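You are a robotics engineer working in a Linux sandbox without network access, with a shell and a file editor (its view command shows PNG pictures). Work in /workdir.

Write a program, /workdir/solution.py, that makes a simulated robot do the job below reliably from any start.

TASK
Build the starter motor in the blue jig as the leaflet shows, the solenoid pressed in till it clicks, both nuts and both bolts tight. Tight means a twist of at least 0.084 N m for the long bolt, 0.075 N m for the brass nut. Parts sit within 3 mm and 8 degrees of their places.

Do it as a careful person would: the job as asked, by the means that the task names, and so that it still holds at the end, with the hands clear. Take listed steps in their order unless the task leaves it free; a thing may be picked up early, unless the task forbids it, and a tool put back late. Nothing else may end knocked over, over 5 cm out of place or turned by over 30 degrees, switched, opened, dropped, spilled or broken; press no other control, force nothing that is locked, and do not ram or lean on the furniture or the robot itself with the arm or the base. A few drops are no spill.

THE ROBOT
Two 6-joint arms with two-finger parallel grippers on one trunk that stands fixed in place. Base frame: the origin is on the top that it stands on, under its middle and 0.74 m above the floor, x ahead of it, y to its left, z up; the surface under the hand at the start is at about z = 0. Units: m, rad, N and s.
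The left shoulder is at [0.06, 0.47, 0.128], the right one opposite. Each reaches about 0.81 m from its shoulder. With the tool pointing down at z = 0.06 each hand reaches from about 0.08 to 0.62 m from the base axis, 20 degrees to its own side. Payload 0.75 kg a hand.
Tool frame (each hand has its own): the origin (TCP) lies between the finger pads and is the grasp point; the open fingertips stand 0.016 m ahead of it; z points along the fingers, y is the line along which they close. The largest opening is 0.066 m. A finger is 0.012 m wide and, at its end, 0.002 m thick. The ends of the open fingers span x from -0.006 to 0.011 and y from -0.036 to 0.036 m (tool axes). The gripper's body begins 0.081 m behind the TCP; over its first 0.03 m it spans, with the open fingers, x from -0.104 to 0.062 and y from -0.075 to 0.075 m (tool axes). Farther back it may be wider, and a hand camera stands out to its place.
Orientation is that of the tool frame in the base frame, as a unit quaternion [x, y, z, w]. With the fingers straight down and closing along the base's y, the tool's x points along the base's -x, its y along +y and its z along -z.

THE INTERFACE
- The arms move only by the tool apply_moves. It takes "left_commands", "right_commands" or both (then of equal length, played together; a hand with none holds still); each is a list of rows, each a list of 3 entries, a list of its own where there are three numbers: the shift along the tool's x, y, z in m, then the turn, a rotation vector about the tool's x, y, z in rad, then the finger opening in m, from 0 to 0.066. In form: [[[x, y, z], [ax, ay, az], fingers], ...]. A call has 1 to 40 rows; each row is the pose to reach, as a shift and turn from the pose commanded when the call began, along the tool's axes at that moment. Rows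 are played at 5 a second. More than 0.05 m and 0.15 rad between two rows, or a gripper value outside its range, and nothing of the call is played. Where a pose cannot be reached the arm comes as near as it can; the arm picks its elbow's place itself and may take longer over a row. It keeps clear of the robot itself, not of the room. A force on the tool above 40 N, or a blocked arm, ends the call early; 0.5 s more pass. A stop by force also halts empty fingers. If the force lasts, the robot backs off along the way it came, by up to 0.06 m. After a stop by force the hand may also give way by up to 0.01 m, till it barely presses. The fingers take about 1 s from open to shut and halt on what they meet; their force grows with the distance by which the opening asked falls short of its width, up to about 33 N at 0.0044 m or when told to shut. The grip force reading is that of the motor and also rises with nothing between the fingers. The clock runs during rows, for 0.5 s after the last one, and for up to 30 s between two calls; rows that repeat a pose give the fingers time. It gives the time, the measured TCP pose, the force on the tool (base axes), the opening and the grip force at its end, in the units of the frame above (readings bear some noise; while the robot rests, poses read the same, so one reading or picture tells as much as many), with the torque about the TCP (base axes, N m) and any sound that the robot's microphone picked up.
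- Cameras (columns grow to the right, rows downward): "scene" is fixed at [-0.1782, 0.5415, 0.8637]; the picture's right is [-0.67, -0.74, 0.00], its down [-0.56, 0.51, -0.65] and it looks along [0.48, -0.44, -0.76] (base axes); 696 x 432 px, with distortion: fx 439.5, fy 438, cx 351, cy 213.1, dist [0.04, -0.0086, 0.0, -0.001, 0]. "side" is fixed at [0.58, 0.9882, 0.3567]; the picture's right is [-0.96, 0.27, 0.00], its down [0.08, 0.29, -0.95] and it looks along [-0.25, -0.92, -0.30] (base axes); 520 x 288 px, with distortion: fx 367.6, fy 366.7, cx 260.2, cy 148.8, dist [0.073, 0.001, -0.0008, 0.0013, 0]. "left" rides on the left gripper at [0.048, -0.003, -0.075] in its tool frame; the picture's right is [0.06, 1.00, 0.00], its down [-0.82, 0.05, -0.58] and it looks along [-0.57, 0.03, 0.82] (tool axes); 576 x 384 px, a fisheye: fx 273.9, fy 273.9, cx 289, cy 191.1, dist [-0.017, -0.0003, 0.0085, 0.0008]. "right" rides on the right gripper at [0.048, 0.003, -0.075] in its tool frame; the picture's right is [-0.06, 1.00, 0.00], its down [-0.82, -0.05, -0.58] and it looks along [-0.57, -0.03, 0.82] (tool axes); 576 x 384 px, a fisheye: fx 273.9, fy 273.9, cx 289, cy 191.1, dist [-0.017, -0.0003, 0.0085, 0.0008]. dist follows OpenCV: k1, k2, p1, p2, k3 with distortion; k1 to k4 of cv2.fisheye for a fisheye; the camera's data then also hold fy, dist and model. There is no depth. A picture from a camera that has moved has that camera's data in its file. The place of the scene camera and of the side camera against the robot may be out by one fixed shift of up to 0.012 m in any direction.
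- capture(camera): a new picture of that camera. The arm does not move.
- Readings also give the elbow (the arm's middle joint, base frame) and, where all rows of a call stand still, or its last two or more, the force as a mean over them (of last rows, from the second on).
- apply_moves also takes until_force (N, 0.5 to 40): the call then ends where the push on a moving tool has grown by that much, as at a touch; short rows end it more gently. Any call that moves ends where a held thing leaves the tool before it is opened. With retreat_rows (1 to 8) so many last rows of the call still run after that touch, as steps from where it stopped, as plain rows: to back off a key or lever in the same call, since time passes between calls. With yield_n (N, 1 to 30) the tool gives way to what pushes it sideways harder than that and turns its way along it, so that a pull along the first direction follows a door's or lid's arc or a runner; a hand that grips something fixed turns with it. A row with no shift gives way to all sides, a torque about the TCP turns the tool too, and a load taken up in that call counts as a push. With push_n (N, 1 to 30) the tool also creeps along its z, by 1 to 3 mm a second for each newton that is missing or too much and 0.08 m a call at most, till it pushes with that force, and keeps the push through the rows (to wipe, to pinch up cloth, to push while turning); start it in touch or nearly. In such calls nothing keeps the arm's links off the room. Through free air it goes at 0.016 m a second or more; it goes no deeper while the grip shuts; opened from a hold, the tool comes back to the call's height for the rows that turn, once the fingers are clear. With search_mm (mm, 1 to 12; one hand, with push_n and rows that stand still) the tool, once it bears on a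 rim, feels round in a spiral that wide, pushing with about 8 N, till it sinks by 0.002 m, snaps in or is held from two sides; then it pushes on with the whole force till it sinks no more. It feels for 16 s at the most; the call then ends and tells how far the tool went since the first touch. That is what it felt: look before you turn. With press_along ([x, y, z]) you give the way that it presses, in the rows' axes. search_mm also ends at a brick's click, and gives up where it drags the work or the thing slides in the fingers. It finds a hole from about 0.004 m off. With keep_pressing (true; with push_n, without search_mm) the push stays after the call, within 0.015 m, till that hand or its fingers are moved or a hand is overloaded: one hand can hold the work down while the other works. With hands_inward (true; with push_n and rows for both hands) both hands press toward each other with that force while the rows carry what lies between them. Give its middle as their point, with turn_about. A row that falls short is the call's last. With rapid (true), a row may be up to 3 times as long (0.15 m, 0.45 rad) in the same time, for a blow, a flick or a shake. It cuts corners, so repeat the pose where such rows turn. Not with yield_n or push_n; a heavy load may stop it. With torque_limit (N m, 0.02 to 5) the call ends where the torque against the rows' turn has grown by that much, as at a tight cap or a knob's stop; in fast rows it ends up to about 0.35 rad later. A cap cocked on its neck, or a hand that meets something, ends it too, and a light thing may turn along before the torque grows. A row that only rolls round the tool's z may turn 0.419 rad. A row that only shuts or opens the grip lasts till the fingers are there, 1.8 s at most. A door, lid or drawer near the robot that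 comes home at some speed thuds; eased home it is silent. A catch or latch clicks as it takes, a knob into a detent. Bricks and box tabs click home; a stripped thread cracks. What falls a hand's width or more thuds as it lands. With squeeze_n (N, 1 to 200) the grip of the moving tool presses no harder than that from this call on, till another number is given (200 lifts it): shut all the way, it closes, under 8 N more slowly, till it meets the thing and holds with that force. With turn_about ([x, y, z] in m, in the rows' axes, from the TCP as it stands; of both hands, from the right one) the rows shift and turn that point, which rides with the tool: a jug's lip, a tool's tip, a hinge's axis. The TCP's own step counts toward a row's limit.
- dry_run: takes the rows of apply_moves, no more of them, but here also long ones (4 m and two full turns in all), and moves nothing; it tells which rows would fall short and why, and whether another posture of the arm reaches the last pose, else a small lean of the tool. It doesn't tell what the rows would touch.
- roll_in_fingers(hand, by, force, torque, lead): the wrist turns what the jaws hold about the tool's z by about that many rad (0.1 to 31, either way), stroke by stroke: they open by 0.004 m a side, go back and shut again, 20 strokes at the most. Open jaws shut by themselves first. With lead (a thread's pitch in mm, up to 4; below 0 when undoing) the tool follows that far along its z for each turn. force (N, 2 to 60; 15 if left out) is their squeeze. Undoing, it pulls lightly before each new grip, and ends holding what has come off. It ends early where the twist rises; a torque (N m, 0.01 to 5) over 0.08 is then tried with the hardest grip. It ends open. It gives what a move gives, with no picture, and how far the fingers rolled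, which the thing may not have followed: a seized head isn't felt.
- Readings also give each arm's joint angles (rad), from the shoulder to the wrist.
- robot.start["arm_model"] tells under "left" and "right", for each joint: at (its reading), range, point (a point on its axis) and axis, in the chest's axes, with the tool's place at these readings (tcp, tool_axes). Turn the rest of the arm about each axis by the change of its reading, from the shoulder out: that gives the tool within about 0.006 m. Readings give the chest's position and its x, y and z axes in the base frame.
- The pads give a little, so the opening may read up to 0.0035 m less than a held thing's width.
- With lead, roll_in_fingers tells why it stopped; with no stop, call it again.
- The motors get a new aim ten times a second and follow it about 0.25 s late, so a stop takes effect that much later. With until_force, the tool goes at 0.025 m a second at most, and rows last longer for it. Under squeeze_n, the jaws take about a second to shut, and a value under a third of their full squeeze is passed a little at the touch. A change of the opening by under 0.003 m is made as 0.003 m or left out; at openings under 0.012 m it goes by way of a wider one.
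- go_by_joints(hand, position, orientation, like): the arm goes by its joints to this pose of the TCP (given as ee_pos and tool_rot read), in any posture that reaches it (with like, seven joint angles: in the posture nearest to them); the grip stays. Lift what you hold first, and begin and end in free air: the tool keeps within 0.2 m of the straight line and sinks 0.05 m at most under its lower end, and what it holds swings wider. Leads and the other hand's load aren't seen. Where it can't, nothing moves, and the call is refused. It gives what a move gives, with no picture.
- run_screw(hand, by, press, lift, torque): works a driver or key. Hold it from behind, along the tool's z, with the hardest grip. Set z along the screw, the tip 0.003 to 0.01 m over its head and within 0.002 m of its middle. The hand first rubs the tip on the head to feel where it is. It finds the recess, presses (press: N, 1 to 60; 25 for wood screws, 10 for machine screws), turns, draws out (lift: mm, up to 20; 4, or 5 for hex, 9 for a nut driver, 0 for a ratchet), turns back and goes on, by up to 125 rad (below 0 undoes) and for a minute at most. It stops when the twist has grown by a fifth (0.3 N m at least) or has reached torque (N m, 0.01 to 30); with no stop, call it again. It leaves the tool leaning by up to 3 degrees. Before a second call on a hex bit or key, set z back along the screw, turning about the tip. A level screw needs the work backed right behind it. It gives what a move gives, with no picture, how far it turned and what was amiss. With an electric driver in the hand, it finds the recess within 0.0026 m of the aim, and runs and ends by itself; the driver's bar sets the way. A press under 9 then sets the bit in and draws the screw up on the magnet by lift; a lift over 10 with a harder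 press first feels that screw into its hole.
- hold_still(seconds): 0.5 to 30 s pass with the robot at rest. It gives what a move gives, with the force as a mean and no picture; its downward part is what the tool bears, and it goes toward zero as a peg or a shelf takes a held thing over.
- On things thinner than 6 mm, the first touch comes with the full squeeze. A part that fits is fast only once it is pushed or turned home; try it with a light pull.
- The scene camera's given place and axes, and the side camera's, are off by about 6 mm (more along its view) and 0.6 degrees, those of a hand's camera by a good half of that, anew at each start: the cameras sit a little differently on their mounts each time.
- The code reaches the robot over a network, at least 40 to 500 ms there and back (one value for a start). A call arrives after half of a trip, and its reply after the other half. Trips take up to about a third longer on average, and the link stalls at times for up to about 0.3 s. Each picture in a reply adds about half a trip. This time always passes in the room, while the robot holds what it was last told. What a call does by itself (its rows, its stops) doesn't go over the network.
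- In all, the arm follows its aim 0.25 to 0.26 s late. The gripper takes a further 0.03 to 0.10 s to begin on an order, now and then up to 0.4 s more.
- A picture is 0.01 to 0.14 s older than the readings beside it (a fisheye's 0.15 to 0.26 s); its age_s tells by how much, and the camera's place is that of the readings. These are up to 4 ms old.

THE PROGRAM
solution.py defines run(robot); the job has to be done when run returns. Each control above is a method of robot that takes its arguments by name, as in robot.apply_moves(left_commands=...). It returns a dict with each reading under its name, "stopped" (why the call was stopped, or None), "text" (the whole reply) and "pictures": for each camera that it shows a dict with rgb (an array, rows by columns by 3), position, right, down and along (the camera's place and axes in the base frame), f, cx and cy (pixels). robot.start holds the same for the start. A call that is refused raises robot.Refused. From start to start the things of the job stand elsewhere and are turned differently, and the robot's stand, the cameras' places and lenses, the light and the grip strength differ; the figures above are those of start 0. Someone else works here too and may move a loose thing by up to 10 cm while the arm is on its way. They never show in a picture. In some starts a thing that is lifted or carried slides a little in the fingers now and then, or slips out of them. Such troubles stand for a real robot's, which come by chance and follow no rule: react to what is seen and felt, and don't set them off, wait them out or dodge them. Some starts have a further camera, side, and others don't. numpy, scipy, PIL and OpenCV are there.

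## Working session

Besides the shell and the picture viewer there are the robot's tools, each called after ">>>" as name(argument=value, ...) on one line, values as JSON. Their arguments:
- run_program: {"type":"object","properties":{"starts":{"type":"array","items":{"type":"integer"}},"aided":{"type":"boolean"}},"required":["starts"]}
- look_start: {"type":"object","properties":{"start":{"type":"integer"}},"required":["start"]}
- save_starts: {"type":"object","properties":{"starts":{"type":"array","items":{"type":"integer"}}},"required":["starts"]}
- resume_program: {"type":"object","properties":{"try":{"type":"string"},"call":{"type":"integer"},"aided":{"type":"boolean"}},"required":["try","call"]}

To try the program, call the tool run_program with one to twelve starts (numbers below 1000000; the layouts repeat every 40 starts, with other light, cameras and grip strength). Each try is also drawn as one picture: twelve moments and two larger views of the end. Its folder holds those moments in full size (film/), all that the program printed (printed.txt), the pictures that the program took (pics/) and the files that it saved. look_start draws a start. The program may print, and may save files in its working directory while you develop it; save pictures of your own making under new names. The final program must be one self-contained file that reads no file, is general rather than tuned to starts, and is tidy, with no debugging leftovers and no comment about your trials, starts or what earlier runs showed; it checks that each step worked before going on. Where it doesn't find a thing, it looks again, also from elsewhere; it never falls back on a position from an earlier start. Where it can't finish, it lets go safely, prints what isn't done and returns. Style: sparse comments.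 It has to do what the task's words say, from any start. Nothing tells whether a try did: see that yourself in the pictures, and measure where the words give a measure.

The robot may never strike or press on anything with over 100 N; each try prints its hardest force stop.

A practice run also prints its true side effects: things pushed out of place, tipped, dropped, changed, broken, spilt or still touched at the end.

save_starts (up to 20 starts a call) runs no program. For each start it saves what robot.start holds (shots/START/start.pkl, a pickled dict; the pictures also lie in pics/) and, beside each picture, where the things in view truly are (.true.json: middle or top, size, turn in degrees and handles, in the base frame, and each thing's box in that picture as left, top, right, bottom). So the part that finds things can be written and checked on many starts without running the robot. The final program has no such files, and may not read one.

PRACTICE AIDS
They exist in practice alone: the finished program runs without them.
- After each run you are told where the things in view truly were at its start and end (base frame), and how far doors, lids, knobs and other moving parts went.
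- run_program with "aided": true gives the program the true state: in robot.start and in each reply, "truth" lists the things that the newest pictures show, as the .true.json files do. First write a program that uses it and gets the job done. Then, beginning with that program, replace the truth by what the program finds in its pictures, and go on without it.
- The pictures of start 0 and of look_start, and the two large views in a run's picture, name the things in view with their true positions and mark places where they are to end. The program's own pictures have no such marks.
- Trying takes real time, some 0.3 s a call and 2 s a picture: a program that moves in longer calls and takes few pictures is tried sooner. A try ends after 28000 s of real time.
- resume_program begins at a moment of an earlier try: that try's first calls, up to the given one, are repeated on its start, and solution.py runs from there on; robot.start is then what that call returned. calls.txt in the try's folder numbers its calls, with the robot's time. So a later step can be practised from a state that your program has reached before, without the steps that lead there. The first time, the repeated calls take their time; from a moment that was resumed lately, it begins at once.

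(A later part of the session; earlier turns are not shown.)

View /workdir/tmp/o.png

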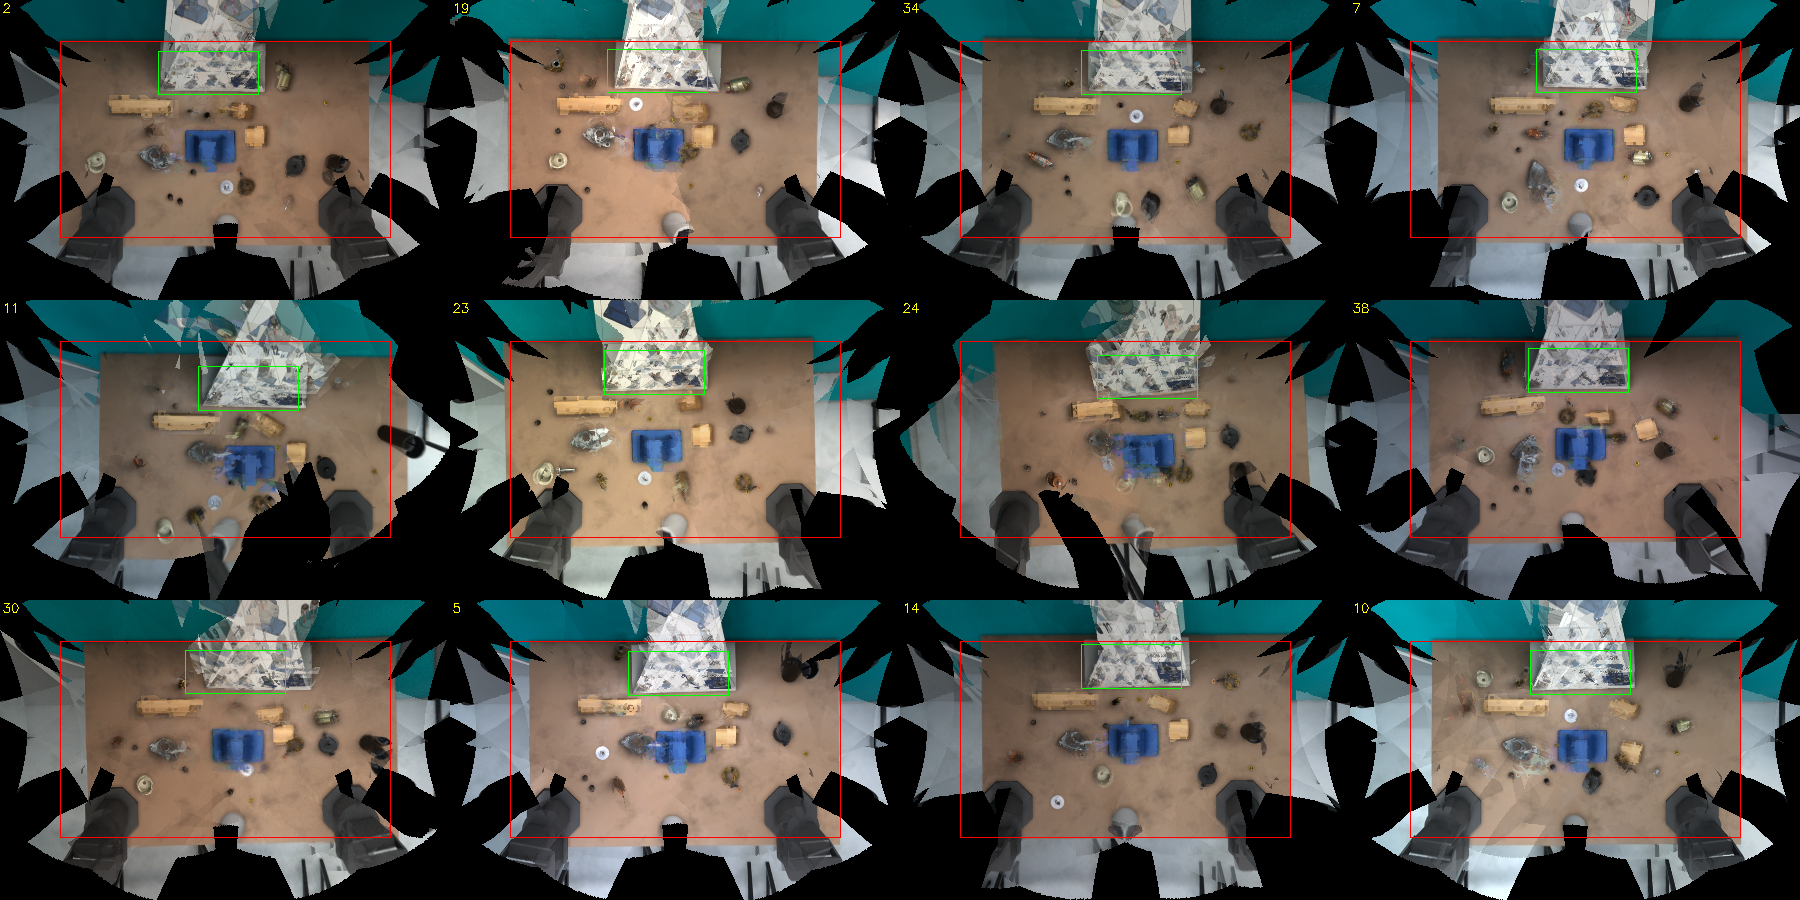

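```bash
cd /workdir; ls; wc -l src/*; cat src/a_geom.py src/b_solid.py
```

```text
dev
pics
runs
shots
solution.py
src
start0
tmp
   109 src/a_geom.py
   205 src/b_solid.py
   163 src/c_models.py
   239 src/d_vision.py
   284 src/e_arm.py
   191 src/f_room.py
   147 src/g_look.py
   244 src/h_plan.py
   269 src/i_skills.py
   136 src/j_screws.py
    42 src/k_survey.py
    80 src/l_job.py
  2109 total
"""Builds the geared starter motor in the blue jig.

Every thing is found by fitting a solid model to the edges in the pictures. Lengths are in
metres, except in the model tables, which are in millimetres. Poses are 4 x 4 matrices.
"""
import contextlib
import functools
import itertools

import cv2
import numpy as np
from scipy import ndimage
from scipy.sparse.csgraph import dijkstra
from scipy.spatial import ConvexHull, cKDTree
from scipy.spatial.transform import Rotation

cv2.setNumThreads(1)
MM = 1e-3
DEG = np.pi / 180
EX, EY, EZ = np.eye(3)


# ---------------------------------------------------------------- geometry

def unit(v):
    v = np.asarray(v, float)
    return v / np.maximum(np.linalg.norm(v, axis=-1, keepdims=True), 1e-12)


def norm(v):
    return float(np.linalg.norm(v))


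def wrap(angle, period=2 * np.pi):
    return (angle + period / 2) % period - period / 2


def pose(place=(0, 0, 0), axes=None):
    T = np.eye(4)
    T[:3, 3] = place
    if axes is not None:
        T[:3, :3] = axes
    return T


def shift(x=0.0, y=0.0, z=0.0):
    return pose((x, y, z))


def turn(vector):
    return pose(axes=cv2.Rodrigues(np.asarray(vector, float))[0])


def rx(a):
    return turn(a * EX)


def ry(a):
    return turn(a * EY)


def rz(a):
    return turn(a * EZ)


def inv(T):
    back = np.swapaxes(T, -1, -2).copy()
    back[..., :3, 3] = -np.einsum('...i,...ij->...j', T[..., :3, 3], T[..., :3, :3])
    back[..., 3, :3] = 0
    return back


def apply(T, points):
    return np.asarray(points) @ np.swapaxes(T[..., :3, :3], -1, -2) + (T[:3, 3] if T.ndim == 2 else T[..., None, :3, 3])


def twist(xi):
    return pose(xi[:3], turn(xi[3:])[:3, :3])


def untwist(T):
    return np.r_[T[:3, 3], Rotation.from_matrix(T[:3, :3]).as_rotvec()]


def adjoint(T):
    A = np.zeros((6, 6))
    A[:3, :3] = A[3:, 3:] = T[:3, :3]
    A[:3, 3:] = np.cross(T[:3, 3], T[:3, :3].T).T
    return A


def heading(v):
    return float(np.arctan2(v[1], v[0]))


def between(a, b):
    """The shortest turn that takes direction a to direction b."""
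    axis = np.cross(a, b)
    return turn(unit(axis + 1e-9 * EX) * np.arctan2(norm(axis), np.dot(a, b)))


def lean_of(T):
    return float(np.arccos(np.clip(T[2, 2], -1, 1)))


def upright(T):
    """The pose with its z axis stood up, at the same place."""
    return pose(T[:3, 3], between(T[:3, 2], EZ)[:3, :3] @ T[:3, :3])


# ---------------------------------------------------------------- solid models

DARK, STEEL, BRASS, COPPER, CREAM, BLUE, WOOD, GOLD, OLIVE, WHITE = range(1, 11)
CUT = 0


def spaced(a, b, step):
    n = max(1, int(round(norm(b - a) / step)))
    return a + (b - a) * ((np.arange(n) + 0.5) / n)[:, None]


class Turned:
    """An outline of (radius, height) pairs, anticlockwise, spun about an upright axis."""

    def __init__(self, stuff, outline, at=(0, 0)):
        self.stuff, self.outline, self.at = stuff, np.array(outline, float), np.array(at, float)
        r, low, high = self.outline[:, 0].max(), self.outline[:, 1].min(), self.outline[:, 1].max()
        self.box = np.array([[*(self.at - r), low], [*(self.at + r), high]])

    def holds(self, x, y, z):
        r, inside = np.hypot(x - self.at[0], y - self.at[1]), False
        for (r0, z0), (r1, z1) in zip(self.outline, np.roll(self.outline, -1, 0)):
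            if z0 != z1 and r0 + r1 > 0:
                inside = inside ^ (((z0 > z) != (z1 > z)) & (r < r0 + (z - z0) * (r1 - r0) / (z1 - z0)))
        return inside

    def edges(self, step):
        ends = np.roll(self.outline, -1, 0)
        normals = unit((ends - self.outline)[:, ::-1] * [1, -1])

        def spun(rz_pair, angle):
            return np.c_[rz_pair[0] * np.cos(angle), rz_pair[0] * np.sin(angle), np.full(len(angle), rz_pair[1])]

        centre = np.r_[self.at, 0]
        for k, (a, b) in enumerate(zip(self.outline, ends)):
            if a[0] > 0:
                t = np.linspace(0, 2 * np.pi, max(14, int(2 * np.pi * a[0] / step)), endpoint=False)
                yield spun(a, t) + centre, spun((1, 0), t + np.pi / 2), spun(normals[k - 1], t), spun(normals[k], t)
            if normals[k, 0] > 0.3 and norm(b - a) > 1.6:
                t = np.linspace(0, 2 * np.pi, 40, endpoint=False)
                for p in spaced(a, b, step):
                    yield (spun(p, t) + centre, spun(unit(b - a), t),
                           spun(normals[k], t - t[1] / 2), spun(normals[k], t + t[1] / 2))


class Convex:
    """The convex hull of some corners."""

    def __init__(self, stuff, corners):
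        self.stuff, self.hull = stuff, ConvexHull(corners)
        self.planes = np.unique(self.hull.equations.round(6), axis=0)
        self.box = np.array([self.hull.min_bound, self.hull.max_bound])

    def holds(self, x, y, z):
        inside = True
        for a, b, c, d in sorted(self.planes, key=lambda plane: abs(plane[2])):
            inside = inside & (a * x + b * y + d + (c * z if c else 0) < 0)
        return inside

    def edges(self, step):
        hull = self.hull
        for i, others in enumerate(hull.neighbors):
            for k, j in enumerate(others):
                n1, n2 = hull.equations[i, :3], hull.equations[j, :3]
                if i < j and n1 @ n2 < 0.9999:
                    a, b = hull.points[np.delete(hull.simplices[i], k)]
                    p = spaced(a, b, step)
                    yield p, *(np.tile(v, (len(p), 1)) for v in (unit(b - a), n1, n2))


def tube(stuff, outer, z0, z1, inner=0, at=(0, 0)):
    return Turned(stuff, [(inner, z0), (outer, z0), (outer, z1), (inner, z1)], at)


def polar(r, degrees):
    return r * np.cos(degrees * DEG), r * np.sin(degrees * DEG)


def prism(stuff, corners, z0, z1):
    return Convex(stuff, [(x, y, z) for x, y in corners for z in (z0, z1)])


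def plate(stuff, discs, z0, z1):
    """A flat piece stretched round some (x, y, radius) discs."""
    rim = [np.add((x, y), polar(r, a)) for x, y, r in discs
           for a in np.linspace(0, 360, 4 * int(np.clip(r * 0.6, 4, 16)), endpoint=False)]
    return prism(stuff, rim, z0, z1)


def block(stuff, x0, x1, y0, y1, z0, z1, rounded=0, degrees=0):
    corners = [(x, y) for x in (x0 + rounded, x1 - rounded) for y in (y0 + rounded, y1 - rounded)]
    corners = np.array(corners) @ rz(degrees * DEG)[:2, :2].T
    return plate(stuff, [(x, y, rounded) for x, y in corners], z0, z1) if rounded else prism(stuff, corners, z0, z1)


def hexagon(stuff, flats, z0, z1, at=(0, 0)):
    return prism(stuff, [np.add(at, polar(flats / np.sqrt(3), a)) for a in range(0, 360, 60)], z0, z1)


def wire(stuff, r, *points):
    pieces = []
        across = between(EZ, unit(np.subtract(b, a)))[:3, :2]
        ring = np.array([across @ polar(r, angle) for angle in range(0, 360, 30)])
        pieces.append(Convex(stuff, np.r_[ring + a, ring + b]))
    return pieces


class Shape:
    """Solids added, or cut away, in order; keeps sampled edges, a skin and a voxel grid."""

    def __init__(self, solids, step=2.0, cell=1.0, paint=None):
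        self.solids = solids
        boxes = np.array([s.box for s in solids if s.stuff])
        low, high = boxes[:, 0].min(0), boxes[:, 1].max(0)
        self.low, self.high, self.cell = low * MM, high * MM, cell * MM
        self.middle, self.radius = (low + high) / 2 * MM, norm(high - low) / 2 * MM
        self._sample_edges(step)
        self._fill_grid(low, high, cell, step)
        if paint:
            self.skin_stuff[paint.holds(*self.skin.T / MM)] = paint.stuff

    def _holds(self, points):
        inside = np.zeros(len(points), bool)
        for s in self.solids:
            near = np.flatnonzero(((points > s.box[0]) & (points < s.box[1])).all(1))
            inside[near[s.holds(*points[near].T)]] = s.stuff != CUT
        return inside

    def _sample_edges(self, step):
        P, T, A, B = (np.concatenate(x) for x in zip(*(e for s in self.solids for e in s.edges(step))))
        dot = (A * B).sum(1)
        crease = dot < np.cos(32 * DEG)
        signs = np.array([(1, 1), (1, -1), (-1, 1), (-1, -1)])
        filled = []
        for a, b in signs:
            way = unit((a - b * dot)[:, None] * A + (b - a * dot)[:, None] * B)
            filled.append(self._holds(P + 0.3 * way))
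        filled = np.array(filled).T
        count = filled.sum(1)
        facing = np.where((count == 1)[:, None], -signs[filled.argmax(1)], signs[filled.argmin(1)])
        facing[~crease] = 1
        keep = np.where(crease, count % 2 == 1, filled[:, 3] & ~filled[:, 0])
        _, first = np.unique(np.c_[P / 0.3, np.abs(T) * 2].round()[keep], axis=0, return_index=True)
        keep = np.flatnonzero(keep)[np.random.default_rng(0).permutation(first)]
        self.points, self.tangents = (P[keep] * MM).astype('f4'), T[keep].astype('f4')
        self.faces = np.array([A * facing[:, :1], B * facing[:, 1:]], 'f4')[:, keep]
        self.crease = crease[keep]

    def _fill_grid(self, low, high, cell, step):
        axes = [np.arange(a - 1.5 * cell + 0.01, b + 2 * cell, cell) for a, b in zip(low, high)]
        self.origin = np.array([a[0] for a in axes]) * MM
        self.grid = np.zeros([len(a) for a in axes], np.uint8)
        for s in self.solids:
            part = tuple(slice(*np.searchsorted(a, span)) for a, span in zip(axes, s.box.T))
            inside = s.holds(*np.ix_(*(a[k] for a, k in zip(axes, part))))
            self.grid[part][np.broadcast_to(inside, self.grid[part].shape)] = s.stuff
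        full = self.grid > 0
        self.centre = self.origin + np.array(ndimage.center_of_mass(full)) * self.cell
        cells = np.argwhere(full & ~ndimage.binary_erosion(full))
        self.surface = cKDTree(self.origin + cells * self.cell)
        cells = cells[np.random.default_rng(0).permutation(len(cells))]
        cells = cells[np.sort(np.unique((cells * cell / step / 1.25).astype(int), axis=0, return_index=True)[1])]
        around = np.argwhere(np.ones((3, 3, 3))) - 1
        self.skin_normals = unit(-sum(full[tuple((cells + k).T)][:, None] * k for k in around))
        self.skin_stuff = self.grid[tuple(cells.T)]
        self.skin = self.origin + (cells + 0.5 * self.skin_normals) * self.cell

    def resting(self, up):
        """The pose, over the origin, in which it comes to rest if set down with this side up."""
        rng, arms = np.random.default_rng(0), self.centre - self.points
        for size in [0.002] * 2 + [0.02] * 90 + [0.004] * 8:
            ups = unit(np.r_[[up], up + rng.normal(0, size, (12, 3))])
            heights = (arms @ ups.T).max(0)
            heights[0] -= 0.002 * size
            up = ups[heights.argmin()]
        return shift(z=heights.min()) @ between(up, EZ) @ pose(-self.centre)

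    def distance(self, points, most):
        """How far points in the shape's frame are from it, up to most; below zero inside."""
        cells = np.clip(((points - self.origin) / self.cell + 0.5).astype(int), 0, np.array(self.grid.shape) - 1)
        away = np.minimum(self.surface.query(points, distance_upper_bound=most + self.cell)[0], most + self.cell)
        return np.where(self.grid[tuple(cells.T)] > 0, -away, away) - 0.5 * self.cell

    def hides(self, points, eye):
        """Which of the points this shape hides from the eye; all in the shape's frame."""
        start = ((points - self.origin) / self.cell + 0.5).astype('f4')
        way = unit(eye - points).astype('f4') + np.float32(1e-9)
        size = np.array(self.grid.shape, 'f4')
        t0, t1 = (0.01 - start) / way, (size - 0.01 - start) / way
        enter = np.maximum(np.minimum(t0, t1).max(1), 0)
        leave = np.minimum(np.maximum(t0, t1).min(1), np.linalg.norm(eye - points, axis=1) / self.cell)
        hidden = np.zeros(len(points), bool)
        live = np.flatnonzero(enter < leave)
        steps = np.arange(24, dtype='f4')
        while len(live):
            t = np.minimum(enter[live, None] + steps, leave[live, None].astype('f4'))
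            i, j, k = ((start[live, a, None] + way[live, a, None] * t).astype(np.int32) for a in range(3))
            hit = self.grid[i, j, k].any(1)
            hidden[live[hit]] = True
            enter[live] += len(steps)
            live = live[~hit & (enter[live] < leave[live])]
        return hidden
```

```bash
cd /workdir; cat src/d_vision.py src/f_room.py
```

```text
# ---------------------------------------------------------------- pictures and model fitting

class Picture:
    def __init__(self, data):
        self.rgb = np.asarray(data['rgb'], np.uint8)
        self.size = np.array(self.rgb.shape[1::-1])
        self.focal = np.array([data['f'], data.get('fy', data['f'])])
        self.centre = np.array([data['cx'], data['cy']])
        self.dist = np.array(data.get('dist', np.zeros(5)), float)
        self.fisheye = data.get('model') == 'fisheye'
        axes = np.array([data['right'], data['down'], data['along']]).T
        self.given = pose(data['position'], Rotation.from_matrix(axes).as_matrix())
        self.blocked = np.zeros(self.rgb.shape[:2], np.uint8)
        if self.fisheye:
            self.blocked += 1
            cv2.circle(self.blocked, tuple(int(c) for c in self.centre), 280, 0, -1)

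    def slopes(self):
        tone = np.sqrt(cv2.GaussianBlur(self.rgb.astype('f4'), (0, 0), 0.7) + 6) * 20
        tone = cv2.transform(tone, np.array([[0.3, 0.5, 0.2], [0.7, 0, -0.7], [-0.4, 0.8, -0.4]], 'f4'))
        return [cv2.Scharr(tone, -1, *d, scale=1 / 32) for d in ((1, 0), (0, 1))]

    def ridges(self):
        """Edge strength (0 to 255), blurred and sharp, for each of eight directions of the normal."""
        gx, gy = self.slopes
        xx, xy, yy = (np.einsum('ijk,ijk->ij', a, b) for a, b in ((gx, gx), (gx, gy), (gy, gy)))
        maps = np.zeros((2, 8, *xx.shape), np.uint8)
        for i, (c, s) in enumerate(polar(1, 22.5 * i) for i in range(8)):
            across = float(c * c) * xx + float(2 * c * s) * xy + float(s * s) * yy
            g = np.sqrt(np.maximum(2.5 * across - 1.5 * (xx + yy), 0))
            g = (255 * g / (g + 5)).astype(np.uint8)
            maps[:, i] = cv2.GaussianBlur(cv2.dilate(g, None), (0, 0), 1.8), g
        maps[:, :, self.blocked > 0] = maps[:, :, [0, -1]] = maps[:, :, :, [0, -1]] = 40
        return maps

    def strength(self, pixels, normals, sharp):
        """Mean edge strength, 0 to 1, of outlines given as (..., n, 2) pixels."""
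        ways = np.round(np.arctan2(normals[..., 1], normals[..., 0]) * 8 / np.pi).astype(int) % 8
        u, v = (np.clip((pixels[..., a] + 0.5).astype(int), 0, self.size[a] - 1) for a in (0, 1))
        return self.ridges[int(sharp)][ways, v, u].mean(-1) / 255

    def pixels(self, points):
        """Pixels of points given in the camera's frame."""
        x, y, z = np.moveaxis(points, -1, 0)
        k = self.dist
        if self.fisheye:
            r = np.maximum(np.hypot(x, y), 1e-9)
            angle = np.minimum(np.arctan2(r, z), 1.5)
            a2 = angle * angle
            scale = angle * (1 + a2 * (k[0] + a2 * (k[1] + a2 * (k[2] + a2 * k[3])))) / r
            return np.stack([x * scale, y * scale], -1) * self.focal + self.centre
        z = np.maximum(z, 0.4 * np.hypot(x, y) + 1e-9)
        x, y = x / z, y / z
        r2 = np.minimum(x * x + y * y, 1.5)
        scale = 1 + r2 * (k[0] + r2 * (k[1] + r2 * k[4]))
        return np.stack([x * scale + 2 * k[2] * x * y + k[3] * (r2 + 2 * x * x),
                         y * scale + 2 * k[3] * x * y + k[2] * (r2 + 2 * y * y)], -1) * self.focal + self.centre

    def rays(self, pixels):
        """Unit directions of pixels in the camera's frame."""
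        want = flat = (np.asarray(pixels, float) - self.centre) / self.focal
        for _ in range(4):
            r = np.maximum(np.linalg.norm(flat, axis=-1, keepdims=True), 1e-9)
            rays = np.concatenate([flat * np.sin(r) / r, np.cos(r)] if self.fisheye else [flat, r * 0 + 1], -1)
            flat = flat + want - (self.pixels(rays) - self.centre) / self.focal
        return unit(rays)

    def shows(self, pixels):
        inside = ((pixels > 2) & (pixels < self.size - 3)).all(-1)
        u, v = np.moveaxis(np.where(inside[..., None], pixels + 0.5, 0).astype(int), -1, 0)
        return inside & (self.blocked[v, u] == 0)

    def contrast(self, pixels, normals):
        """Strength of the edges that cross the normals at these (n, m, 2) pixels."""
        where = pixels.astype('f4')
        gx, gy = (cv2.remap(g, where, None, cv2.INTER_LINEAR) for g in self.slopes)
        nx, ny = normals.T.astype('f4')[:, :, None, None]
        across, along = gx * nx + gy * ny, gy * nx - gx * ny
        return np.sqrt(np.maximum((across * across - 1.5 * along * along).sum(-1), 0))


def in_sight(picture, shape, M, points, normals, screens):
    """Which surface points of a shape at M (camera frame) the picture shows."""
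    seen = picture.shows(picture.pixels(apply(M, points)))
    lifted = points + normals * shape.cell * 1.1
    for other, N in [(shape, M), *screens]:
        k = np.flatnonzero(seen)
        back = inv(N)
        seen[k] = ~other.hides(apply(back @ M, lifted[k]), back[:3, 3])
    return seen


def outline(picture, shape, M, screens=(), most=400):
    """Indices of the shape's edge samples that should show as edges."""
    eye = inv(M)[:3, 3].astype('f4')
    a, b = np.einsum('fij,ij->fi', shape.faces, eye - shape.points)
    k = np.flatnonzero(np.where(shape.crease, (a > 0) | (b > 0), a * b < 0))
    k = k[picture.shows(picture.pixels(apply(M, shape.points[k])))][:3 * most]
    return k[in_sight(picture, shape, M, shape.points[k], unit(shape.faces[:, k].sum(0)), screens)][:most]


def across_edges(picture, shape, M, k):
    """Pixels of edge samples, the normals there, and how a twist of the shape moves the pixels."""
    points = shape.points[k].astype(float)
    steps = np.r_[np.zeros((1, 3)), np.eye(3) * 1e-5][:, None]
    pixels = picture.pixels(apply(M, points + steps))
    motion = np.moveaxis(pixels[1:] - pixels[0], 0, -1) / 1e-5
    along = unit(np.einsum('npa,na->np', motion, shape.tangents[k]))
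    return pixels[0], along[:, ::-1] * [1, -1], np.concatenate([motion, np.cross(points[:, None], motion)], -1)


class Guess:
    """A pose to be fitted, with its spread (m and rad) about a pivot, along the outer frame's axes."""

    def __init__(self, T, place, angle, pivot=(0, 0, 0)):
        self.T = self.prior = T
        A = adjoint(pose(-apply(T, pivot)) @ T)
        self.weight = A.T @ np.diag(np.r_[np.ones(3) / place, np.ones(3) / angle] ** 2) @ A
        self.spread = np.linalg.inv(self.weight)

    def moved(self):
        return untwist(inv(self.prior) @ self.T)


class Sight:
    """A shape in a picture. Both poses are chains of matrices and guesses, multiplied in order."""

    def __init__(self, picture, camera, shape, place, screens=(), trust=1.0):
        self.picture, self.camera, self.shape, self.place = picture, camera, shape, place
        self.screens, self.trust = screens, trust
        self.k = np.zeros(0, int)

    @staticmethod
    def product(chain):
        T = np.eye(4)
        for link in chain:
            T = T @ (link.T if isinstance(link, Guess) else link)
        return T

    def relative(self):
        return inv(self.product(self.camera)) @ self.product(self.place)

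    def levers(self):
        """For each guess, the twist of the shape (own frame) per twist of the guess."""
        back = inv(self.product(self.place))
        for chain, sign in ((self.place, 1), (self.camera, -1)):
            for i, link in enumerate(chain):
                if isinstance(link, Guess):
                    yield link, sign * adjoint(back @ self.product(chain[:i + 1]))

    def choose(self):
        view = inv(self.product(self.camera))
        screens = [(shape, view @ self.product(chain)) for shape, chain in self.screens]
        self.k = outline(self.picture, self.shape, self.relative(), screens)

    def search(self, reach):
        """Finds the edges within reach pixels of each sample."""
        pixels, normals, motion = across_edges(self.picture, self.shape, self.relative(), self.k)
        self.J = np.einsum('np,npa->na', normals, motion)
        steps = np.arange(-reach - 1, reach + 2.0)
        g = self.picture.contrast(pixels[:, None] + steps[:, None] * normals[:, None], normals)
        a, b, c = g[:, :-2], g[:, 1:-1], g[:, 2:]
        peak = (b > a) & (b >= c)
        self.offsets = steps[1:-1] + peak * 0.5 * (a - c) / np.minimum(a - 2 * b + c, -1e-6)
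        self.strength = peak * b * b / (b * b + 16) * np.sqrt(b / (b.max(1, keepdims=True) + 1e-6))

    def pull(self, moved, blur):
        gap = self.offsets - moved[:, None]
        w = self.strength * np.exp(-0.5 * (gap / blur) ** 2)
        total = w.sum(1) + 1e-9
        return (w * gap).sum(1) / total, total / (total + 0.25)

    def match(self):
        """The share of the expected edges that are there, 0 to 1."""
        if len(self.k) < 8:
            return 0.0
        self.search(3)
        return float(np.minimum((self.strength * np.exp(-0.5 * (self.offsets / 0.9) ** 2)).sum(1), 1).mean())


def fit(sights, guesses, blurs=(4, 2.5, 1.5, 1, 0.7)):
    """Moves the guesses until the model edges lie on the picture's, from coarse to fine."""
    slot = {id(g): slice(6 * i, 6 * i + 6) for i, g in enumerate(guesses)}
    n = 6 * len(guesses)
    for stage, blur in enumerate(blurs):
        rows = []
        for s in sights:
            if stage in (0, 2):
                s.choose()
            if len(s.k) >= 8:
                s.search(int(2.5 * blur + 2))
                A = np.zeros((6, n))
                for guess, lever in s.levers():
                    if id(guess) in slot:
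                        A[:, slot[id(guess)]] += lever
                rows.append((s, s.J @ A))
        away = np.concatenate([g.moved() for g in guesses])
        prior = np.zeros((n, n))
        for g in guesses:
            prior[slot[id(g)], slot[id(g)]] = g.weight
        x, H = np.zeros(n), prior
        for _ in range(4):
            H, b = prior.copy(), -prior @ (away + x)
            for s, J in rows:
                gap, w = s.pull(J @ x, blur)
                w = w * s.trust * min(0.5, 60 / len(w)) / (0.15 + 0.3 * blur * blur)
                H += (J.T * w) @ J
                b += J.T @ (w * gap)
            x += np.linalg.solve(H, b)
        spread = np.linalg.inv(H)
        for g in guesses:
            g.T = g.T @ twist(x[slot[id(g)]])
            g.spread = spread[slot[id(g)], slot[id(g)]]


def hunt(sights, guess, draws=3000):
    """Moves a guess to the best of many poses drawn from its spread."""
    root, rows = np.linalg.cholesky(guess.spread), []
    for s in sights:
        levers = [lever for link, lever in s.levers() if link is guess]
        if levers:
            s.choose()
        if levers and len(s.k) >= 8:
            pixels, normals, motion = across_edges(s.picture, s.shape, s.relative(), s.k[:100])
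            rows.append((s.picture, pixels.astype('f4'), normals, (motion @ sum(levers) @ root).astype('f4')))
    if not rows:
        return
    rng = np.random.default_rng(0)
    x = rng.normal(0, 1.3, (draws, 6)).astype('f4')
    x[0] = 0
    for size in (0.5, 0.3, 0.15, 0.07, 0):
        score = sum(len(pixels) * picture.strength(pixels + np.tensordot(x, motion, (1, 2)), normals, size < 0.2)
                    for picture, pixels, normals, motion in rows) / sum(len(row[1]) for row in rows)
        best = x[np.argsort(0.003 * (x * x).sum(1) - score)[:20]]
        x = np.r_[best, best.repeat(draws // 80, 0) + rng.normal(0, size, (draws // 80 * 20, 6))].astype('f4')
    guess.T = guess.T @ twist(root @ best[0])


# ---------------------------------------------------------------- the room and routes through it

WALL = 0.735
POSTS = np.array([(0, 0, 0.03, 0.065), *[(-0.17 * z, 0, z, 0.045) for z in np.arange(0.09, 0.7, 0.05)],
                  *[(0.06, y, z, r) for y in (-0.47, 0.47) for z, r in ((-0.13, 0.19), (0.05, 0.085), (0.11, 0.08))]])
HAND_BALLS = np.array([(0, 0, -0.01, 0.04), (0, 0.03, -0.05, 0.04), (0, -0.03, -0.05, 0.04), (0, 0.05, -0.095, 0.04),
                       (0, -0.05, -0.095, 0.04), (0.04, 0, -0.085, 0.035), (-0.065, 0, -0.125, 0.06),
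                       (0, 0, -0.14, 0.05), (0, 0, -0.2, 0.055)])
UPPER_ARM = np.array([(0, 0, 0.19), (0, 0, 0.25), (0, 0, 0.3)])
LOWER_ARM = np.array([(0, 0, z) for z in np.linspace(0, 0.3, 7)])
LINK_RADIUS = 0.06
PAD, PAD_HALF, TIP = 0.0014, 0.007, 0.0178


class Thing:
    def __init__(self, name, T):
        self.name, self.shape, self.T = name, shape_of(name), T
        self.seated = self.covered = self.lost = False

    @property
    def middle(self):
        return apply(self.T, self.shape.middle)


def thinned(points, size):
    return points[np.unique(np.floor(points / size), axis=0, return_index=True)[1]]


@functools.cache
def finger_points():
    shape = shape_of('fingerp')
    points = np.r_[shape.points, shape.skin]
    tip = points[:, 2] > -0.008
    pad = [(x, y, z) for x in np.linspace(PAD - PAD_HALF, PAD + PAD_HALF, 5) for y in (0, 0.003) for z in TIP - np.arange(3) * 0.0035]
    return np.r_[pad, thinned(points[tip], 0.0035), thinned(points[~tip], 0.009)]


def hand_points(gap):
    """Points on the hand in the tool's axes, each with the room that it needs."""
    finger, palm = finger_points() + gap / 2 * EY, shape_of('palm').skin
    return np.r_[finger, finger * [1, -1, 1], palm], np.r_[np.zeros(2 * len(finger)), np.full(len(palm), 0.006)]


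def link_points(frames):
    return np.concatenate([apply(frames[1], UPPER_ARM), apply(frames[2], LOWER_ARM)], -2)


class Room:
    """Both arms and all that is known to stand around them."""

    def __init__(self, robot):
        self.robot, self.things = robot, []
        self.arms = [Arm(robot, name) for name in ('left', 'right')]
        self.floor = 0.155
        self.rng = np.random.default_rng(0)

    def other(self, arm):
        return self.arms[arm is self.arms[0]]

    def named(self, name):
        return [t for t in self.things if t.name == name]

    def balls(self, arm, q, grip=None, thing=None):
        """The arm at q, with what it holds, as rows of x, y, z and radius."""
        frames = arm.frames(q)
        joints = link_points(frames)
        balls = [np.c_[joints, np.full(len(joints), LINK_RADIUS)],
                 np.c_[apply(frames[-1], HAND_BALLS[:, :3]), HAND_BALLS[:, 3]]]
        if arm.held:
            balls.append([[*apply(frames[-1] @ arm.grip, arm.held.shape.middle), arm.held.shape.radius]])
        return np.concatenate(balls)

    def clearance(self, arm, q, gap, most=0.02, skip=(), balls=None, load=True):
        """The free room around the arm in each of the postures q, up to most."""
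        frames = arm.frames(np.atleast_2d(q))
        points, radii = hand_points(gap)
        if arm.held and load:
            skin = apply(arm.grip, thinned(arm.held.shape.skin, 0.008))
            points, radii = np.r_[points, skin], np.r_[radii, np.zeros(len(skin))]
        points = np.concatenate([apply(frames[-1], points), link_points(frames)], 1).astype('f4')
        radii = np.r_[radii, np.full(points.shape[1] - len(radii), LINK_RADIUS)].astype('f4')
        free = np.minimum(np.minimum(points[..., 2] - self.floor, WALL - points[..., 0]) - radii, most).min(1)
        other = self.other(arm)
        balls = np.r_[POSTS, self.balls(other, other.q) if balls is None else balls]
        coarse = np.concatenate([apply(frames[-1], HAND_BALLS[:, :3]), link_points(frames)], 1)
        sizes = np.r_[HAND_BALLS[:, 3], np.full(coarse.shape[1] - len(HAND_BALLS), LINK_RADIUS)]
        near = np.linalg.norm(coarse[:, :, None] - balls[:, :3], axis=-1) - sizes[:, None] - balls[:, 3]
        for ball in np.flatnonzero(near.min((0, 1)) < most + 0.1):
            k = np.flatnonzero(near[..., ball].min(1) < most + 0.1)
            away = np.linalg.norm(points[k] - balls[ball, :3].astype('f4'), axis=-1) - radii - balls[ball, 3]
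            free[k] = np.minimum(free[k], away.min(1))
        low, high = points.min(1) - LINK_RADIUS - most, points.max(1) + LINK_RADIUS + most
        for thing in self.things:
            shape, middle = thing.shape, thing.middle
            k = np.flatnonzero(((middle + shape.radius > low) & (middle - shape.radius < high)).all(1) & (free > -0.004))
            if thing is arm.held or thing in skip or thing.covered or thing.lost or not len(k):
                continue
            local = apply(inv(thing.T).astype('f4'), points[k])
            rough = np.maximum(shape.low.astype('f4') - local, local - shape.high.astype('f4')).max(-1) - radii
            i, j = np.nonzero(rough < free[k, None])
            if len(i):
                np.minimum.at(free, k[i], shape.distance(local[i, j], most + radii[j].max()) - radii[j])
        return free

    def lift(self, thing):
        """How far a thing has to rise to come out of whatever it stands in."""
        near = [t for t in self.things if t is not thing and not t.lost and norm(t.middle - thing.middle) < 0.2]
        skin = apply(thing.T, thinned(thing.shape.skin, 0.004))
        for rise in np.arange(0.02, 0.14, 0.005):
            if all(t.shape.distance(apply(inv(t.T), skin + rise * EZ), 0.005).min() > 0.004 for t in near):
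                break
        return rise + 0.01

    def route(self, arm, goal, level, margin=0.02):
        """A joint path to the goal that keeps clear of everything; if level, the tool keeps its slant."""
        gap, ends = max(arm.gap, arm.opening) if not arm.held else arm.gap, np.array([arm.q, goal])
        tight = self.clearance(arm, ends, gap, margin)
        tools = arm.frames(ends)[-1]

        def levelled(q):
            if not level:
                return q
            T = arm.frames(q)[-1]
            up = T[:, :3, :3] @ tools[1, 2, :3]
            T[:, :3, :3] = Rotation.from_rotvec(unit(np.cross(up, EZ)) * np.arccos(np.clip(up[:, 2:], -1, 1))).as_matrix() @ T[:, :3, :3]
            return np.clip(arm.solve(T), JOINT_LOW + 0.02, JOINT_HIGH - 0.02)

        def passes(q):
            T = arm.frames(q)[-1]
            away = np.linalg.norm(T[:, None, :3, 3] - tools[:, :3, 3], axis=-1)
            need = np.minimum((np.minimum(0.7 * tight, tight - 0.002) + 0.2 * away).min(1), margin - 1e-4)
            return (self.clearance(arm, q, gap, margin) >= need) & ((T[:, 2, :3] @ tools[1, 2, :3] > 0.99) | (not level))

        def leg(a, b):
            """The postures from a to b, or None if that way isn't free."""
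            q = levelled(np.linspace(a, b, int(np.abs((b - a) * [1, 1, 1, 0.5, 0.5, 0.3]).max() / 0.03) + 2))
            smooth = np.abs(np.diff(np.r_[[a], q, [b]], axis=0)).max() < 0.4
            return q if smooth and (len(q) < 8 or passes(q[2::4]).all()) and passes(q).all() else None

        nodes, known = ends, {(0, 1): leg(*ends)}
        if known[0, 1] is not None:
            return np.r_[known[0, 1], [goal]]
        for spread in (0.3, 0.6, 1.0, 1.0):
            share = np.clip(self.rng.uniform(-0.3, 1.3, (60, 1)), 0, 1)
            fresh = ends[0] + share * (ends[1] - ends[0]) + self.rng.normal(0, spread, (60, 6)) * [0.3, 0.3, 0.4, 0.3, 0.4, 0.3]
            fresh[:, 1] -= spread * self.rng.uniform(0, 0.7, 60)
            exits = [arm.solve(shift(z=up) @ T @ shift(z=-back)) for T in tools
                     for up, back in ((0, 0.06 * spread), (0.1 * spread, 0.1 * spread), (0.15 * spread, 0))]
            fresh = levelled(np.clip(np.r_[fresh, exits], JOINT_LOW + 0.05, JOINT_HIGH - 0.05))
            nodes = np.r_[nodes, fresh[passes(fresh)]]
            cost = np.linalg.norm((nodes[:, None] - nodes) * [1, 1, 1, 0.5, 0.5, 0.3], axis=-1) ** 1.1 + 0.05
            for _ in range(60):
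                for (i, j), way in known.items():
                    cost[i, j] = cost[j, i] = 0 if way is None else cost[i, j]
                before = dijkstra(cost, indices=0, return_predecessors=True)[1]
                if before[1] < 0:
                    break
                path = [1]
                while path[0]:
                    path.insert(0, before[path[0]])
                for pair in zip(path, path[1:]):
                    if pair not in known:
                        known[pair] = leg(*nodes[list(pair)])
                    if known[pair] is None:
                        break
                else:
                    return np.concatenate([known[pair] for pair in zip(path, path[1:])] + [[goal]])
        if level:
            return self.route(arm, goal, False, margin)
        raise Trouble(f'no free way for the {arm.name} arm')

    def travel(self, arm, goal, speed=0.22):
        if np.abs(goal - arm.q).max() > 0.01:
            arm.find_aim()
            level = bool(arm.held) and arm.tool[2, :3] @ arm.frames(goal)[-1][2, :3] > 0.985
            path = self.route(arm, goal, level)
            for piece in np.array_split(path, 2 if arm.held and len(path) > 12 else 1):
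                if not arm.follow(piece, speed) and np.abs(piece[-1] - arm.q).max() > 0.08:
                    raise Trouble(f'the {arm.name} arm was stopped on its way')

    def park(self, arm):
        self.travel(arm, np.array([-0.2 * arm.side, -0.45, 1.9, 0, 1.3, 0]))

    def make_way(self, arm, postures):
        """Parks the other arm if it stands near any of these postures."""
        other = self.other(arm)
        theirs, mine = self.balls(other, other.q), np.concatenate([self.balls(arm, q) for q in postures])
        if (np.linalg.norm(mine[:, None, :3] - theirs[:, :3], axis=-1) - mine[:, 3:] - theirs[:, 3]).min() < 0.03:
            self.park(other)
```

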